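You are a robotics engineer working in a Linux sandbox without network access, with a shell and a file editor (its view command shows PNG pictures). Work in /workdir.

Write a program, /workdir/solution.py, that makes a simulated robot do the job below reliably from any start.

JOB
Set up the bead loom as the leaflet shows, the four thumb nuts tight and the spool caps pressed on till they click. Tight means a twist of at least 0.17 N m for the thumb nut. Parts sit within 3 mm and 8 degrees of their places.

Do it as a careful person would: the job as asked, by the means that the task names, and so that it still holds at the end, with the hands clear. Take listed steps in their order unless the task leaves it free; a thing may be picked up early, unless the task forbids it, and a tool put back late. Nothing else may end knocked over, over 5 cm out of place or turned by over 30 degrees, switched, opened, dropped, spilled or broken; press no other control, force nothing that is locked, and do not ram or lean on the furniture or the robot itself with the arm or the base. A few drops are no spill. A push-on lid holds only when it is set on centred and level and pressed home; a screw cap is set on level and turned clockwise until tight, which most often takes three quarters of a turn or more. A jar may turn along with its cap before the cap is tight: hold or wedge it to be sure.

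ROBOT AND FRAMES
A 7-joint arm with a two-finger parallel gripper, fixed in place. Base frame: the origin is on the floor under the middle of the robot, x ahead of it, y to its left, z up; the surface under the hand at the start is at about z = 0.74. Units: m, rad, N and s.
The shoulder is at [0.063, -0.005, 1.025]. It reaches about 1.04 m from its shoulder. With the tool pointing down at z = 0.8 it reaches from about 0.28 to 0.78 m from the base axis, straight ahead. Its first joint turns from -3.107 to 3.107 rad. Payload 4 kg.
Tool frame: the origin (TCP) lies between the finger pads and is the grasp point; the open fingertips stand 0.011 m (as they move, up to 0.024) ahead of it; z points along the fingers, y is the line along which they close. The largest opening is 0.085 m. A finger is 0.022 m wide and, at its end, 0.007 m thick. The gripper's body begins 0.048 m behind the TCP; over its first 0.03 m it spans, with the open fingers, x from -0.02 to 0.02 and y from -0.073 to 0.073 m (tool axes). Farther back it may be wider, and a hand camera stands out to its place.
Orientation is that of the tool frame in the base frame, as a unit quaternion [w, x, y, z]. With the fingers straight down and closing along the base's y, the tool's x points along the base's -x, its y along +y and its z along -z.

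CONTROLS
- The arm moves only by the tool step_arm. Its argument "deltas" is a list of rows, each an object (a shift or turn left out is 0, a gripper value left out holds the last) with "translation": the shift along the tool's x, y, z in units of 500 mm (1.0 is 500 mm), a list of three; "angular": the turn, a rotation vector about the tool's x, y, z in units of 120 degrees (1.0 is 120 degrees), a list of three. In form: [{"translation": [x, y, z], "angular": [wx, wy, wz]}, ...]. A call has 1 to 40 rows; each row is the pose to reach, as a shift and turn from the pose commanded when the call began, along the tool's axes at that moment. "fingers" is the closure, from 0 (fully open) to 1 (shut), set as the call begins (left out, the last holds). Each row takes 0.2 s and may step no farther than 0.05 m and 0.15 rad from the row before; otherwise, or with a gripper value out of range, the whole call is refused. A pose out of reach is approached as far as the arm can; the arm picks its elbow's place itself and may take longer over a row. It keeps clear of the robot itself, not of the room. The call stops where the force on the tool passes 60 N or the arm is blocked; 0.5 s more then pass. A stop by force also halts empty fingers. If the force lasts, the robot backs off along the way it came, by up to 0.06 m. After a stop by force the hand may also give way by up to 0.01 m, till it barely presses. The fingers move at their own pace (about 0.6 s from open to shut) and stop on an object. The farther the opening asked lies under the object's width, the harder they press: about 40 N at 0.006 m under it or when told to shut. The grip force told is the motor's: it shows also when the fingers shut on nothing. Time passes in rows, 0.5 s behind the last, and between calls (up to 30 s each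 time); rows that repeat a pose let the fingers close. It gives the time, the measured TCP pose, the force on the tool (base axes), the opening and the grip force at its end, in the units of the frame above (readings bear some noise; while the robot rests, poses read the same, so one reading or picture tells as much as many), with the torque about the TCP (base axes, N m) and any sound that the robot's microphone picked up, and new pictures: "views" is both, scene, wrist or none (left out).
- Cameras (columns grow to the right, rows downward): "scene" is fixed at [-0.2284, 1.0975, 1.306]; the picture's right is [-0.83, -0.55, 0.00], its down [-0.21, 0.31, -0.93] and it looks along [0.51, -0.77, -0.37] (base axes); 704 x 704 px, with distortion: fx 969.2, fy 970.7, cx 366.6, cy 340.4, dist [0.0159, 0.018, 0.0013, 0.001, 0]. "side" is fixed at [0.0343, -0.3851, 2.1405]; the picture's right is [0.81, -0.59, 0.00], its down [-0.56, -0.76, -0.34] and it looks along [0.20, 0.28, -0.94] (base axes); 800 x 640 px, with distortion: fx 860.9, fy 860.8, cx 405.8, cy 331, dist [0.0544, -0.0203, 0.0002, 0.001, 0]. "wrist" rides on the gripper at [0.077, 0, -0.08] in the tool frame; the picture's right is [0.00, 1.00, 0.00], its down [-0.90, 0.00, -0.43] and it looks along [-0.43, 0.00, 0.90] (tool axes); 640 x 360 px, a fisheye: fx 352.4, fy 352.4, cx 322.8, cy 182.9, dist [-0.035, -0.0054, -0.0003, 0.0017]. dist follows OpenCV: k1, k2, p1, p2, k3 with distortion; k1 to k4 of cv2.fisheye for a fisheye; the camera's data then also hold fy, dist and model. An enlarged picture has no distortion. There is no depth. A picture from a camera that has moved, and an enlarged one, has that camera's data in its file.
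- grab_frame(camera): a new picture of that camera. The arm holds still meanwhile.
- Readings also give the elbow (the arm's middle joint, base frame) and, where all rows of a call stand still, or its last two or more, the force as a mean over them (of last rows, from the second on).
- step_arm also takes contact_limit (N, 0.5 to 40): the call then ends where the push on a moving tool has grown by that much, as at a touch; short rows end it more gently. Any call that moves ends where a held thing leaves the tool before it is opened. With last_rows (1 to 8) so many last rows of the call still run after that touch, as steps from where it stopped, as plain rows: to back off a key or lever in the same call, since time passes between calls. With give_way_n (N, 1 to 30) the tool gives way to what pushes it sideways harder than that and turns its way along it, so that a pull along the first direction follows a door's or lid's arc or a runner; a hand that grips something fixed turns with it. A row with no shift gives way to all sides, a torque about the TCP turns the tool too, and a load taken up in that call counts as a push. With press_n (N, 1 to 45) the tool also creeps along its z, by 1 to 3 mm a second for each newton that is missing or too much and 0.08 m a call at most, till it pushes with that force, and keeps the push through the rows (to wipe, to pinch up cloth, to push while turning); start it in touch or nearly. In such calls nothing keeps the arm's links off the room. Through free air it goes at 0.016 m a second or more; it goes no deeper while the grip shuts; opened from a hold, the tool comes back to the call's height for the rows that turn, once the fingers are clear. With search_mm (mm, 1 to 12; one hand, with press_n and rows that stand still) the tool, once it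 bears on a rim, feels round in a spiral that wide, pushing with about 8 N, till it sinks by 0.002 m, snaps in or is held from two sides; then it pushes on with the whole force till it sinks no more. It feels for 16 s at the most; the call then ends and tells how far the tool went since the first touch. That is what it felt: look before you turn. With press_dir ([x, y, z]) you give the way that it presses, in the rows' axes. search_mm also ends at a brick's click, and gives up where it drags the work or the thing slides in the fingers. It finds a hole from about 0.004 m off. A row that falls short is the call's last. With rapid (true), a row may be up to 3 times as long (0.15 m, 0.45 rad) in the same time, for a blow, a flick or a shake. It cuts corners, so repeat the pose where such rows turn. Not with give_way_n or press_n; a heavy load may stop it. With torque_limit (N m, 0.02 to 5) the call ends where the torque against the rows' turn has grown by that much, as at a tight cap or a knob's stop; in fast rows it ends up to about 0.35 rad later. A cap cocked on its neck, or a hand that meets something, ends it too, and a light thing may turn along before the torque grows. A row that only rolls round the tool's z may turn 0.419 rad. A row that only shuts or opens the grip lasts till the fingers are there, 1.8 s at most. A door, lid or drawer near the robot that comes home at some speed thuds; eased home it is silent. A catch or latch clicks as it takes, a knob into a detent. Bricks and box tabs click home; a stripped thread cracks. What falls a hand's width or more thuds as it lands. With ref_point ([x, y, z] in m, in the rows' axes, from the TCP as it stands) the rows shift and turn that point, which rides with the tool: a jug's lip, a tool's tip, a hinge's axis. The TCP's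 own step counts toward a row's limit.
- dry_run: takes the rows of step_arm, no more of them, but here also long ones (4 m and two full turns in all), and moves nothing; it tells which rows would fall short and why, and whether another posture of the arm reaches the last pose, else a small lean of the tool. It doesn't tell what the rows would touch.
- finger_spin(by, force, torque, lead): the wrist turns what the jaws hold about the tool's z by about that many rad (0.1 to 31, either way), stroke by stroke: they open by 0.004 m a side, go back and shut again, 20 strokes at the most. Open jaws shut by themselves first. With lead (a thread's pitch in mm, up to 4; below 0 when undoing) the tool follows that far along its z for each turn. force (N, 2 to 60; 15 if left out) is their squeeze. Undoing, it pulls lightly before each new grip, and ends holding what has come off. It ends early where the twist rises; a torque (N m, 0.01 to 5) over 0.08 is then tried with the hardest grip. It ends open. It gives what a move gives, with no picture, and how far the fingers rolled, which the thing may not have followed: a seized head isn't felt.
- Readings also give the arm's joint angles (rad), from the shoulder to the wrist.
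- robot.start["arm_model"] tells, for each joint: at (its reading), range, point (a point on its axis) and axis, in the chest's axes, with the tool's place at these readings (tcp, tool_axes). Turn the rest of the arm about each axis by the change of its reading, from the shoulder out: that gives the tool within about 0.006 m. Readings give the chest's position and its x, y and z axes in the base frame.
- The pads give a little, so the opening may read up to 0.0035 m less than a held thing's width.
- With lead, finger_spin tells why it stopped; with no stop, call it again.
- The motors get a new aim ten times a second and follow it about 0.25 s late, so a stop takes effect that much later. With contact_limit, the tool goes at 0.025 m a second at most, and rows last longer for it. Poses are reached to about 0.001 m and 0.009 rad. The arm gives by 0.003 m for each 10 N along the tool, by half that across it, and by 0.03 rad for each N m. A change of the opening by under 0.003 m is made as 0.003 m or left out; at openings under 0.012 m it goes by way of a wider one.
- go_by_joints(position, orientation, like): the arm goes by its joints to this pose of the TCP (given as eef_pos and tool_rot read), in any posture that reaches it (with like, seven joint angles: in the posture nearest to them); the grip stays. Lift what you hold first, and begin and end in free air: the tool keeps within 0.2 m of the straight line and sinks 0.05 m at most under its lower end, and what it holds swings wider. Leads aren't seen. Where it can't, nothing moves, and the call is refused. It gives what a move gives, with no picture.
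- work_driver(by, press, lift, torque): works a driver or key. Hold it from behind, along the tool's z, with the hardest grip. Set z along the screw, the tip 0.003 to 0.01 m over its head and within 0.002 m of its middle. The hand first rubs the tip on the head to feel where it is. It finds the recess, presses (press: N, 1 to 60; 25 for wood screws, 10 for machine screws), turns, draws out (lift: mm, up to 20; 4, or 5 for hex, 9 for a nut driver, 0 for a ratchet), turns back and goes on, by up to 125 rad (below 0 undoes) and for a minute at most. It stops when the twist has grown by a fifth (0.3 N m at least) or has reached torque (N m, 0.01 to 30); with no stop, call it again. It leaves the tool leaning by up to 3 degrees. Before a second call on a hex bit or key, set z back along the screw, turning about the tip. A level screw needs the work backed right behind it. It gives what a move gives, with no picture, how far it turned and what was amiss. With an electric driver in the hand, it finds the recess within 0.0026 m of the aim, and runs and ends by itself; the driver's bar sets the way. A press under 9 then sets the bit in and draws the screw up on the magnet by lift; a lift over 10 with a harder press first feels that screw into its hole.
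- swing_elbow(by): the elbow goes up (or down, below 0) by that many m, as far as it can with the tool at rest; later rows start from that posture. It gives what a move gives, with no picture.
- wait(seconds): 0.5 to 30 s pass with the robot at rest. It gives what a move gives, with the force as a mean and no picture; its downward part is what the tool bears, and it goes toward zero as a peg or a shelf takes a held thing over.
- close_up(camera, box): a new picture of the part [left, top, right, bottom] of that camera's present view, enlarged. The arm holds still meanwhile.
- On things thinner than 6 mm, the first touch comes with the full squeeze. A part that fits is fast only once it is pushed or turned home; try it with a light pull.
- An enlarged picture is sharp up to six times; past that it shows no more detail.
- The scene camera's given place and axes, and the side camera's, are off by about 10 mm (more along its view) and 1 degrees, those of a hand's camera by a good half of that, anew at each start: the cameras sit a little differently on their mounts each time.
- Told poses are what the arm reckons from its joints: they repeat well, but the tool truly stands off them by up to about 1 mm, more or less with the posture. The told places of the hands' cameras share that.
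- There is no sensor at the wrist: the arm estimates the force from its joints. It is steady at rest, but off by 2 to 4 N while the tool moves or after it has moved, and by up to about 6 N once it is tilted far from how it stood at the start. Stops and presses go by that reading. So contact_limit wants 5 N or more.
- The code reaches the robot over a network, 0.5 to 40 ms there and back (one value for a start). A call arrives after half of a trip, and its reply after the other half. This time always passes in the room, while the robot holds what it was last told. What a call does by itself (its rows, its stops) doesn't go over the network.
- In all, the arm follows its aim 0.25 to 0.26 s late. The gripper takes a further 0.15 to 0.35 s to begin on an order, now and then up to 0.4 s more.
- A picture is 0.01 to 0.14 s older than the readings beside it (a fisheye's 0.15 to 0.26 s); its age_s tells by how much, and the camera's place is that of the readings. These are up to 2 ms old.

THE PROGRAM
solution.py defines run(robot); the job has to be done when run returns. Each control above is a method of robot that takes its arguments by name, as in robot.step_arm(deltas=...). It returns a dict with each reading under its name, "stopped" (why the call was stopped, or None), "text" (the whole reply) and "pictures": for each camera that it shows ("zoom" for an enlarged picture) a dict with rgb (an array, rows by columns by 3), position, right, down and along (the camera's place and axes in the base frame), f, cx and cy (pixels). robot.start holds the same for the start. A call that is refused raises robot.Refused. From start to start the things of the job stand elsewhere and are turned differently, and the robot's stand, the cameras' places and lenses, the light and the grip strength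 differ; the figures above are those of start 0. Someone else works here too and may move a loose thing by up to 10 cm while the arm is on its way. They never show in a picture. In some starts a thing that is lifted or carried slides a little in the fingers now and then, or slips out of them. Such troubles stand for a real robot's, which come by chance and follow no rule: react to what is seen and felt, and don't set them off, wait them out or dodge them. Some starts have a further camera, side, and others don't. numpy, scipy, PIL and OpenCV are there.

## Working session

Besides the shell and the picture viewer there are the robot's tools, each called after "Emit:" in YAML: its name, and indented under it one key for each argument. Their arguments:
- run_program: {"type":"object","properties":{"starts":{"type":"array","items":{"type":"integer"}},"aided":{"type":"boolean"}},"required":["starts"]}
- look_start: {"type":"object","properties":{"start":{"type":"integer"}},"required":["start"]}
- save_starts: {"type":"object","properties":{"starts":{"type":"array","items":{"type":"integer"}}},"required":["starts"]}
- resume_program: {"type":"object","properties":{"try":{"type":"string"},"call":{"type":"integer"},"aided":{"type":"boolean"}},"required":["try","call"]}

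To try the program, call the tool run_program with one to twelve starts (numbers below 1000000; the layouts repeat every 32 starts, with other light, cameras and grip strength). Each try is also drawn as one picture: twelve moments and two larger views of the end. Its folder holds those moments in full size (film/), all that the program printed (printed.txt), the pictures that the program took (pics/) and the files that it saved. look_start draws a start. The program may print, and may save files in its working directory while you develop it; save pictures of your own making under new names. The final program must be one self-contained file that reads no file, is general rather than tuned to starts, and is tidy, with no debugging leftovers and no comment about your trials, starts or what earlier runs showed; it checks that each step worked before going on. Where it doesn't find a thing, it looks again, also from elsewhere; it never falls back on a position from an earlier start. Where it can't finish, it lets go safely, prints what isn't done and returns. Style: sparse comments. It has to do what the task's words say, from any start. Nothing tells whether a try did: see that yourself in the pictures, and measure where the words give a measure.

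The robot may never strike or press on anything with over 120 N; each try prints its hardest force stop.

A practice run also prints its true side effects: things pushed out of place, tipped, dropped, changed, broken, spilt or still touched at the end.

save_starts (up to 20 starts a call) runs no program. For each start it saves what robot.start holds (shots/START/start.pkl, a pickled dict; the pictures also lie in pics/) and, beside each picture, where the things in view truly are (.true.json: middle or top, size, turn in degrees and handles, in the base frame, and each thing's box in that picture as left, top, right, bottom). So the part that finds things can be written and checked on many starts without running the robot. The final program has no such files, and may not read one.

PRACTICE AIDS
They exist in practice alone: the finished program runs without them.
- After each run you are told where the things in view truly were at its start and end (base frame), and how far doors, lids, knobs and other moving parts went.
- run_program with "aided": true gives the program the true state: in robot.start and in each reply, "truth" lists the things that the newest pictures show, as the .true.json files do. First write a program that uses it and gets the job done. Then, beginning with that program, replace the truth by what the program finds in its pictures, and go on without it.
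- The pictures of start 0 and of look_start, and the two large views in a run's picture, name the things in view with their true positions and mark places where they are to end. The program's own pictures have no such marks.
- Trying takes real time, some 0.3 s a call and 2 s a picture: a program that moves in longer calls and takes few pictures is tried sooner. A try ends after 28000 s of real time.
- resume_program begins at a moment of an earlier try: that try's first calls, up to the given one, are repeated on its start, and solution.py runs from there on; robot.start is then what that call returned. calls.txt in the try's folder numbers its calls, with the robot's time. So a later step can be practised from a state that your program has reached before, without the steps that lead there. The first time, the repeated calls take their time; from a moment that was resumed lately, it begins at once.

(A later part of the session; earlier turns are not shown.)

Emit:
run_program:
  starts: [47,25]

```text
start 47: the program ran to its end; ended at 40 s after 3 calls; force stops 0; side effects: none; picture: runs/041_start47/film.png
truly, at the start (base frame, m): loom bed middle [0.564, -0.022, 0.791], turned 88.0 degrees; loom cheek middle [0.399, 0.265, 0.779], turned 77.0 degrees; loom cheek middle [0.684, 0.332, 0.779], turned -35.0 degrees; loom cheek middle [0.439, 0.179, 0.77], turned 170.0 degrees; loom cheek middle [0.784, 0.243, 0.77], turned -4.0 degrees; warp roller middle [0.586, 0.234, 0.76], turned -154.0 degrees; spring bridge middle [0.695, -0.417, 0.757], turned 76.0 degrees; black thread spool middle [0.481, -0.415, 0.765], turned -88.0 degrees; teal seed bead tin middle [0.493, 0.407, 0.757], turned 174.0 degrees; warp roller middle [0.488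, 0.296, 0.76], turned 179.0 degrees; spring bridge middle [0.611, -0.335, 0.757], turned -180.0 degrees; white thread spool middle [0.449, -0.231, 0.765], turned -73.0 degrees; red seed bead tin middle [0.565, 0.404, 0.757], turned -3.0 degrees; thumb nut middle [0.542, -0.231, 0.757], turned -1.0 degrees; thumb nut middle [0.554, -0.307, 0.757], turned 90.0 degrees; thumb nut middle [0.503, -0.352, 0.757], turned -171.0 degrees
truly, at the end (base frame, m): loom bed middle [0.564, -0.022, 0.791], turned 88.0 degrees; loom cheek middle [0.399, 0.265, 0.779], turned 77.0 degrees; loom cheek middle [0.684, 0.332, 0.779], turned -35.0 degrees; loom cheek middle [0.439, 0.179, 0.77], turned 170.0 degrees; loom cheek middle [0.784, 0.243, 0.77], turned -4.0 degrees; warp roller middle [0.586, 0.234, 0.76], turned -154.0 degrees; spring bridge middle [0.695, -0.417, 0.757], turned 76.0 degrees; black thread spool middle [0.481, -0.415, 0.765], turned -88.0 degrees; teal seed bead tin middle [0.493, 0.407, 0.757], turned 174.0 degrees; warp roller middle [0.488, 0.296, 0.76], turned 179.0 degrees; spring bridge middle [0.611, -0.335, 0.757], turned -180.0 degrees; white thread spool middle [0.449, -0.231, 0.765], turned -73.0 degrees; red seed bead tin middle [0.565, 0.404, 0.757], turned -3.0 degrees; thumb nut middle [0.542, -0.231, 0.757], turned -1.0 degrees; thumb nut middle [0.554, -0.307, 0.757], turned 90.0 degrees; thumb nut middle [0.503, -0.352, 0.757], turned -171.0 degrees
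[ 2.13 -0.72  1.42  1.62  0.71  1.63  2.44]
t 16.5 like [-0.05  0.18  0.    1.48 -0.    1.48 -3.09] got [ 0.13  0.18  0.22  1.49 -0.04  1.48 -3.04] (-0.1 -0.4 -0.5)(-0.1 0.0 0.3) chest axes: [[1.0, 0.0, 0.0], [0.0, 1.0, 0.0], [0.0, 0.0, 1.0]]
t 30.5 like [ 1.08  0.51  0.    1.   -0.    1.63  1.57] got [ 1.05  0.51 -0.07  1.    0.04  1.62  1.55] (-0.1 0.2 0.0)(0.1 -0.1 -0.1) chest axes: [[1.0, 0.0, 0.0], [0.0, 1.0, 0.0], [0.0, 0.0, 1.0]]
t 40.2 like [-1.08  0.51  0.    1.   -0.    1.63 -1.57] got [-1.07  0.51  0.03  1.   -0.02  1.63 -1.55] (-0.6 -0.2 -0.3)(0.2 -0.3 0.0) chest axes: [[1.0, 0.0, 0.0], [0.0, 1.0, 0.0], [0.0, 0.0, 1.0]]
98708

start 25: the program ran to its end; ended at 19 s after 3 calls; force stops 0; side effects: none; picture: runs/041_start25/film.png
truly, at the start (base frame, m): loom bed middle [0.443, -0.017, 0.791], turned -179.0 degrees; loom cheek middle [0.276, 0.154, 0.748], turned 117.0 degrees; loom cheek middle [0.538, 0.338, 0.779], turned -94.0 degrees; loom cheek middle [0.316, 0.382, 0.779], turned -92.0 degrees; loom cheek middle [0.594, 0.155, 0.77], turned 143.0 degrees; warp roller middle [0.447, 0.29, 0.76], turned -180.0 degrees; spring bridge middle [0.59, -0.407, 0.757], turned 133.0 degrees; black thread spool middle [0.314, -0.42, 0.765], turned -162.0 degrees; teal seed bead tin middle [0.453, 0.402, 0.756], turned 5.0 degrees; warp roller middle [0.393, 0.29, 0.76], turned -180.0 degrees; spring bridge middle [0.511, -0.335, 0.757], turned -180.0 degrees; white thread spool middle [0.395, -0.262, 0.765], turned -161.0 degrees; red seed bead tin middle [0.344, 0.303, 0.76], turned -69.0 degrees; thumb nut middle [0.466, -0.185, 0.748], turned 49.0 degrees; thumb nut middle [0.519, -0.215, 0.751], turned 110.0 degrees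; thumb nut middle [0.456, -0.353, 0.757], turned 102.0 degrees
truly, at the end (base frame, m): loom bed middle [0.443, -0.017, 0.791], turned -179.0 degrees; loom cheek middle [0.276, 0.154, 0.748], turned 117.0 degrees; loom cheek middle [0.538, 0.338, 0.779], turned -94.0 degrees; loom cheek middle [0.316, 0.382, 0.779], turned -92.0 degrees; loom cheek middle [0.594, 0.155, 0.77], turned 143.0 degrees; warp roller middle [0.447, 0.29, 0.76], turned -180.0 degrees; spring bridge middle [0.59, -0.407, 0.757], turned 133.0 degrees; black thread spool middle [0.314, -0.42, 0.765], turned -162.0 degrees; teal seed bead tin middle [0.453, 0.402, 0.756], turned 5.0 degrees; warp roller middle [0.393, 0.29, 0.76], turned -180.0 degrees; spring bridge middle [0.511, -0.335, 0.757], turned -180.0 degrees; white thread spool middle [0.395, -0.262, 0.765], turned -161.0 degrees; red seed bead tin middle [0.344, 0.303, 0.76], turned -69.0 degrees; thumb nut middle [0.466, -0.185, 0.748], turned 49.0 degrees; thumb nut middle [0.519, -0.215, 0.751], turned 110.0 degrees; thumb nut middle [0.456, -0.353, 0.757], turned 102.0 degrees
[-0.82  0.68 -1.61  1.48  0.69  1.67  2.42]
t 4.1 like [ 0.03  0.21  0.    1.45 -0.    1.48  3.12] got [-0.19  0.22 -0.28  1.44  0.06  1.48  3.06] (-0.2 0.2 -0.1)(0.1 0.0 0.1) chest axes: [[1.0, 0.0, 0.0], [0.0, 1.0, 0.0], [0.0, 0.0, 1.0]]
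t 9.1 like [ 1.08  0.51  0.    1.   -0.    1.63  1.57] got [ 1.06  0.51 -0.04  1.    0.02  1.63  1.56] (-0.1 0.0 0.3)(0.0 0.0 0.1) chest axes: [[1.0, 0.0, 0.0], [0.0, 1.0, 0.0], [0.0, 0.0, 1.0]]
t 18.8 like [-1.08  0.51  0.    1.   -0.    1.63 -1.57] got [-1.06  0.52  0.04  1.   -0.02  1.64 -1.56] (-0.1 0.1 0.1)(0.1 0.3 0.1) chest axes: [[1.0, 0.0, 0.0], [0.0, 1.0, 0.0], [0.0, 0.0, 1.0]]
98972
```

```bash
cd /workdir; cat src/30_view.py; cat dev/t_scene.py; free -m
```

```text
# ---------------------------------------------------------------- pictures and fitting

PIXEL_SHIFT = -0.5
EDGE_LOGS = np.log(np.arange(256, dtype=np.float32) + 20)
EDGE_CHANNELS = np.array([[0.33, 0.9, -0.4], [0.34, -0.9, -0.4], [0.33, 0.0, 0.8]], np.float32)
EDGE_FLOOR = 0.02


def told_camera(picture):
    rot = np.array([picture['right'], picture['down'], picture['along']], float).T
    return frame(picture['position'], Rotation.from_matrix(rot).as_matrix())


class View:
    """An enlarged picture of the hand camera. The rig holds the camera's correction, shared by all views."""

    def __init__(self, picture, rig):
        self.rig = rig
        self.told = told_camera(picture)
        self.f = picture['f']
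        self.centre = np.array([picture['cx'], picture['cy']])
        self.rgb = picture['rgb']
        self.size = np.array(self.rgb.shape[1::-1])
        self.hand, self.load = None, []
        self.bins = self.ground = None

    @property
    def pose(self):
        return self.told @ self.rig.fix

    @property
    def tool(self):
        return self.pose @ inv(self.rig.eye)

    def project(self, points):
        local = apply(inv(self.pose), points)
        return self.f * local[..., :2] / np.maximum(local[..., 2:], 1e-4) + self.centre + PIXEL_SHIFT

    def inside(self, pixels, margin=0):
        off = np.abs(pixels - (self.size - 1) / 2) - (self.size - 1) / 2 + margin
        return (off[..., 0] <= 0) & (off[..., 1] <= 0)

    def plane(self, grid, z):
        """The homography from a grid's (column, row) at that height to pixels."""
        lens = np.array([[self.f, 0, self.centre[0] + PIXEL_SHIFT], [0, self.f, self.centre[1] + PIXEL_SHIFT], [0, 0, 1]])
        return lens @ inv(self.pose)[:3] @ np.array([[0, CELL, grid[0]], [CELL, 0, grid[1]], [0, 0, z], [0, 0, 1]])

    def features(self, pixels, blur):
        """Blurred lightness and hue at the pixels."""
        box = np.array(cv2.boundingRect(pixels.reshape(-1, 2).astype(np.float32)))
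        low = np.clip(box[:2] - 3 * blur, 0, self.size - 2).astype(int)
        high = np.clip(box[:2] + box[2:] + 3 * blur + 1, low + 2, self.size).astype(int)
        logs = cv2.LUT(self.rgb[low[1]:high[1], low[0]:high[0]], EDGE_LOGS)
        return sample(cv2.GaussianBlur(logs, (0, 0), blur), pixels - low) @ EDGE_CHANNELS

    def cover(self, shape, pose, ground, grow=0.0):
        for hull in shape.hulls:
            points = apply(pose, hull + grow * np.sign(hull - hull.mean(0)))
            points = points[apply(inv(self.pose), points)[:, 2] > 4 * MM]
            if len(points) > 2:
                cv2.fillConvexPoly(self.ground, cv2.convexHull(self.project(points).round().astype(np.int32)), ground)

    def hidden(self, points, others):
        eye = self.pose[:3, 3]
        hidden, sights = np.zeros(len(points), bool), unit(points[::4] - eye)
        carried = [(shape, self.tool @ pose) for shape, pose in [(self.hand, np.eye(4))] + self.load]
        for shape, pose in list(others) + carried:
            if (norm(np.cross(sights, pose[:3, 3] - eye)) < shape.radius + MM).any():
                back = inv(pose)
                hidden |= shape.hides(apply(back, eye), apply(back, points), 0.8 * MM)
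        return hidden


def sample(image, pixels):
    pixels = np.asarray(pixels, np.float32)
    flat = pixels.reshape(-1, 2)
    width = 1024
    padded = np.zeros(((len(flat) // width + 1) * width, 2), np.float32)
    padded[:len(flat)] = flat
    values = cv2.remap(image, padded.reshape(-1, width, 2), None, cv2.INTER_LINEAR, borderMode=cv2.BORDER_REPLICATE)
    return values.reshape(len(padded), -1)[:len(flat)].reshape(pixels.shape[:-1] + image.shape[2:])


def match_edges(view, shape, pose, reach, others=()):
    """For each edge sample in sight, how far off (m) the picture's nearest clear edge lies."""
    camera = view.pose
    local, tangents, weights, numbers = shape.outline(apply(inv(pose), camera[:3, 3]))
    points = apply(pose, local)
    pixels = view.project(points)
    keep = np.flatnonzero(view.inside(pixels, 4))
    keep = keep[~view.hidden(points[keep], others)]
    if len(keep) < 6:
        return None
    points, pixels = points[keep], pixels[keep]
    along = view.project(points + 1e-4 * tangents[keep] @ pose[:3, :3].T) - pixels
    seen = apply(inv(camera), points)
    scale = view.f / seen[:, 2]
    weights = weights[keep] * np.minimum(1, 1.3 * norm(along) / (1e-4 * scale))
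    along = unit(along)
    normals = along[:, ::-1] * [1, -1]
    reach_px = max(reach * np.median(scale), 1.2)
    pitch = max(0.7, reach_px / 5)
    least = 1.0 if view.f < 1500 else 1.5
    blur = min((b for b in (1.0, 1.5, 2.5, 4.0, 7.0) if b >= least), key=lambda b: abs(b - 0.8 * pitch))
    steps = np.arange(-11, 12) * pitch
    probe = pixels[:, None] + steps[None, :, None] * normals[:, None]
    left, right = view.features(np.array([probe + s * 1.2 * blur * along[:, None] for s in (-1, 1)]), blur)
    values = left + right
    slope = norm(values[:, 2:] - values[:, :-2]) * blur / (4 * pitch)
    slope = np.maximum(slope - 0.3 * norm(left - right)[:, 1:-1], 0)
    middle = slope[:, 1:-1]
    peaks = (middle >= slope[:, :-2]) & (middle > slope[:, 2:])
    clear = middle ** 2 / (middle ** 2 + EDGE_FLOOR ** 2)
    merit = peaks * clear * middle ** 0.3 * np.exp(-0.5 * (steps[2:-2] / reach_px) ** 2)
    best, rows = merit.argmax(1), np.arange(len(keep))
    a, b, c = (slope[rows, best + k] for k in range(3))
    offsets = steps[best + 2] + pitch * np.clip(0.5 * (a - c) / np.minimum(a - 2 * b + c, -1e-9), -1, 1)
    pull = np.c_[normals, -(normals * seen[:, :2]).sum(1) / seen[:, 2]]
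    return dict(points=points, seen=seen, pull=pull, offsets=offsets / scale, weights=weights, numbers=numbers[keep],
                clear=(peaks * clear)[rows, best], pixel=1 / np.median(scale), pixels=pixels, normals=normals)


def pose_rows(match, view, pose):
    pull = match['pull'] @ view.pose[:3, :3].T
    return np.c_[pull, np.cross(match['points'] - pose[:3, 3], pull)]


def trust(match, reach):
    width = max(0.5 * reach, 0.6 * match['pixel'])
    fits = 1 / (1 + (match['offsets'] / width) ** 2) ** 2
    return match['weights'] * match['clear'] * fits / (3 * width) ** 2


def looseness(shift, rot, axes=np.eye(3)):
    """Weights of a prior, from its spreads along and about the given axes."""
    weights = np.zeros((6, 6))
    weights[:3, :3] = axes @ np.diag(1 / np.broadcast_to(shift, 3) ** 2) @ axes.T
    weights[3:, 3:] = axes @ np.diag(1 / np.broadcast_to(rot, 3) ** 2) @ axes.T
    return weights


def fit(shape, pose, views, reaches, prior, others=(), anchor=None):
    """Moves the pose till the shape's edges lie on those of the pictures."""
    anchor = pose if anchor is None else anchor
    for reach in reaches:
        normal, pushed = prior.copy(), prior @ twist_between(pose, anchor)
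        for view in views:
            match = match_edges(view, shape, pose, reach * MM, others)
            if match is not None:
                rows = pose_rows(match, view, pose)
                weighted = rows.T * trust(match, reach * MM)
                normal += weighted @ rows
                pushed += weighted @ match['offsets']
        pose = nudged(pose, np.linalg.solve(normal, pushed))
    return pose


def edge_support(shape, pose, views, others=(), within=0.35 * MM):
    """The share of the edges in sight that the pictures bear out, and their length."""
    found = total = 0.0
    for view in views:
        match = match_edges(view, shape, pose, 1.5 * within, others)
        if match is not None:
            width = max(within, 0.9 * match['pixel'])
            found += (match['weights'] * match['clear'] * np.exp(-0.5 * (match['offsets'] / width) ** 2)).sum()
            total += match['weights'].sum()
    return found / max(total, 1e-9), total * shape.step * MM


def calibrate(shape, pose, views, reaches, prior):
    """Fits the pose of a large thing and the camera's correction together."""
    rig, anchor = views[0].rig, pose
    for reach in reaches:
        normal = np.zeros((12, 12))
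        normal[:6, :6], normal[6:, 6:] = prior, looseness(8 * MM, 0.8 * DEG)
        pushed = normal @ np.r_[twist_between(pose, anchor), twist_between(rig.fix, np.eye(4))]
        for view in views:
            match = match_edges(view, shape, pose, reach * MM)
            if match is None:
                continue
            camera_rows = -np.c_[match['pull'], np.cross(match['seen'], match['pull'])]
            rows = np.c_[pose_rows(match, view, pose), camera_rows]
            weighted = rows.T * trust(match, reach * MM)
            own, push = weighted @ rows, weighted @ match['offsets']
            # Each view may be off a little by itself, as the arm's own reckoning is.
            gain = own[:, 6:] @ np.linalg.inv(own[6:, 6:] + looseness(0.25 * MM, 0.0005))
            normal += own - gain @ own[6:]
            pushed += push - gain @ push[6:]
        step = np.linalg.solve(normal, pushed)
        pose, rig.fix = nudged(pose, step[:6]), rig.fix @ frame(step[6:9], turn(step[9:]))
    return pose
exec(open('/workdir/dev/lib.py').read())
import time
def kind_of(n): return next(k for k in KINDS if all(w in n.split() for w in k.name.split()))
for k in map(int,sys.argv[1:]):
    rig,views,st=survey(k); sv=[v for v in views if v.tag=='survey']; T=[time.time()]
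    S=Scene(sv); S.find_table(sv); P=S.find_bed(sv); T.append(time.time())
    sup=S.settle_bed(P,views); T.append(time.time())
    S.find_table(sv); S.find_leaflet(sv); S.find_mats(sv); T.append(time.time())
    S.find_clutter(sv); S.find_parts(views); S.find_clutter(sv); T.append(time.time())
    tb=[t for t in st['truth'] if 'bed' in t['name']][0]
    yaw=lambda P: np.arctan2(P[1,0],P[0,0])/DEG
    L=S.leaflet
    print(k,'front %.3f'%S.front,'bed err %.1f %.1f sup %.2f'%(norm(S.bed[:2,3]-tb['centre'][:2])*1e3,wrap((yaw(S.bed)-tb['yaw'])*DEG)/DEG,sup),'leaf',None if L is None else '%.0f %.2f'%(np.arccos(L[2,2])/DEG,edge_support(LEAFLET_SHAPE,L,sv,within=MM)[0]),'mats',len(S.mats),'n',len(S.loose),'t',round(T[-1]-T[0]))
    for t in st['truth']:
        if 'bed' in t['name']: continue
        kd=kind_of(t['name']); c=[x for x in S.loose if x.kind is kd]
        if not c: print('   MISSING',t['name'],t['centre'],t['tilt']); continue
        x=min(c,key=lambda x:norm(x.place-t['centre'])); e=(x.place+(x.pose[:3,2]*.002 if kd is BRIDGE else 0)-t['centre'])*1e3
        tilt=np.arccos(np.clip(x.pose[2,2],-1,1))/DEG; tt=t['tilt']
        if 'spool' in kd.name: tilt,tt=min(tilt,180-tilt),min(tt,180-tt)
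        if kd is ROLLER: tilt=tt
        ye=wrap((yaw(x.pose)-t['yaw'])*DEG)/DEG if kd is CHEEK else 0
        if norm(e)>3.5 or abs(tilt-tt)>5 or abs(ye)>4: print('   BAD',t['name'],t['centre'],t['tilt'],'e',e.round(1),'tilt',round(tilt),'yawerr',round(ye),'sup %.2f merit %.0f'%(x.support,x.merit*1e6))
    print('   min sup',{kd.name.split()[0]:(round(min(x.support for x in c),2),round(min(x.colours for x in c)/kd.shape.radius**2,2)) for kd in KINDS for c in [[x for x in S.loose if x.kind is kd]] if c}) if os.environ.get('V') else 0
    pickle.dump(dict(fix=rig.fix,scene={**{a:b for a,b in S.__dict__.items() if a not in('evidence','loose','mats')}},mats=[(s.high[1]*2e3,p) for s,p in S.mats],loose=[(x.kind.name,x.pose) for x in S.loose]),open(f'/workdir/dev/scene{k}.pkl','wb'))
               total        used        free      shared  buff/cache   available
Mem:            3984         354        3291          13         583        3630
Swap:              0           0           0
```

```bash
cd /workdir && cp -r src /tmp/src_039 && cat src/10_geom.py && grep -n "pose_at\|rows_between" src/*.py dev/*.py | grep -v "^dev/x_\|^dev/base"
```

```text
"""Sets up the bead loom: finds the parts with the hand camera, stands them up where needed and fits them."""
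import copy
import itertools

import cv2
import numpy as np
from scipy import ndimage
from scipy.spatial.transform import Rotation

MM = 1e-3
DEG = np.pi / 180
EX, EY, EZ = np.eye(3)


# ---------------------------------------------------------------- geometry

def turn(vector):
    return cv2.Rodrigues(np.asarray(vector, float))[0]


def turn_of(rot):
    return Rotation.from_matrix(rot).as_rotvec()


def frame(place=(0, 0, 0), rot=None):
    pose = np.eye(4)
    pose[:3, 3] = place
    if rot is not None:
        pose[:3, :3] = rot
    return pose


def inv(pose):
    return frame(-pose[:3, :3].T @ pose[:3, 3], pose[:3, :3].T)


def apply(pose, points):
    return np.asarray(points) @ pose[:3, :3].T + pose[:3, 3]


def shifted(pose, shift):
    return frame(pose[:3, 3] + shift, pose[:3, :3])


def nudged(pose, twist):
    return frame(pose[:3, 3] + twist[:3], turn(twist[3:]) @ pose[:3, :3])


def twist_between(start, end):
    return np.r_[end[:3, 3] - start[:3, 3], turn_of(end[:3, :3] @ start[:3, :3].T)]


def dot(a, b):
    return np.einsum('...i,...i->...', a, b)


def norm(v):
    return np.sqrt(dot(v, v))


def unit(v):
    return v / np.maximum(norm(v), 1e-12)[..., None]


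def angle(a, b):
    return np.arccos(np.clip(unit(np.asarray(a, float)) @ unit(np.asarray(b, float)), -1, 1))


def wrap(a):
    return (a + np.pi) % (2 * np.pi) - np.pi


def swing(a, b):
    """The shortest turn that takes direction a to direction b."""
    axis = np.cross(a, b)
    if norm(axis) < 1e-9:
        axis = np.cross(a, EX if abs(a[0]) < 0.9 else EY)
    return turn(unit(axis) * angle(a, b))


def spread(low, high, step):
    """Middles of equal pieces of about that length."""
    count = max(1, int(round(abs(high - low) / step)))
    return low + (high - low) * (np.arange(count) + 0.5) / count


def span(low, high, step):
    return np.linspace(low, high, max(2, int(np.ceil(abs(high - low) / step)) + 1))


def thinned(rows, count):
    """That many of the rows, evenly spread."""
    return rows[np.argsort(np.arange(len(rows)) * 0.618034 % 1)[:count]]
src/40_arm.py:94:    def pose_at(self, coordinates):
src/40_arm.py:99:    def rows_between(self, a, b, share=1.0):
src/40_arm.py:104:            poses = [self.pose_at(a + (b - a) * k / count) for k in range(count + 1)]
src/55_plan.py:302:            fine = np.array([pose for a, b in legs for pose in kinematics.rows_between(a, b, 0.4)])
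src/55_plan.py:308:                rows = [pose for a, b in legs for pose in kinematics.rows_between(a, b, pace)]
src/60_job.py:111:                goal = arm.kinematics.pose_at([0.52 + shift, azimuth * DEG, SURVEY_HEIGHT, 0, 0, yaw * DEG])
src/60_job.py:116:                arm.follow(arm.kinematics.rows_between(*arm.ends(goal)), 2)
```

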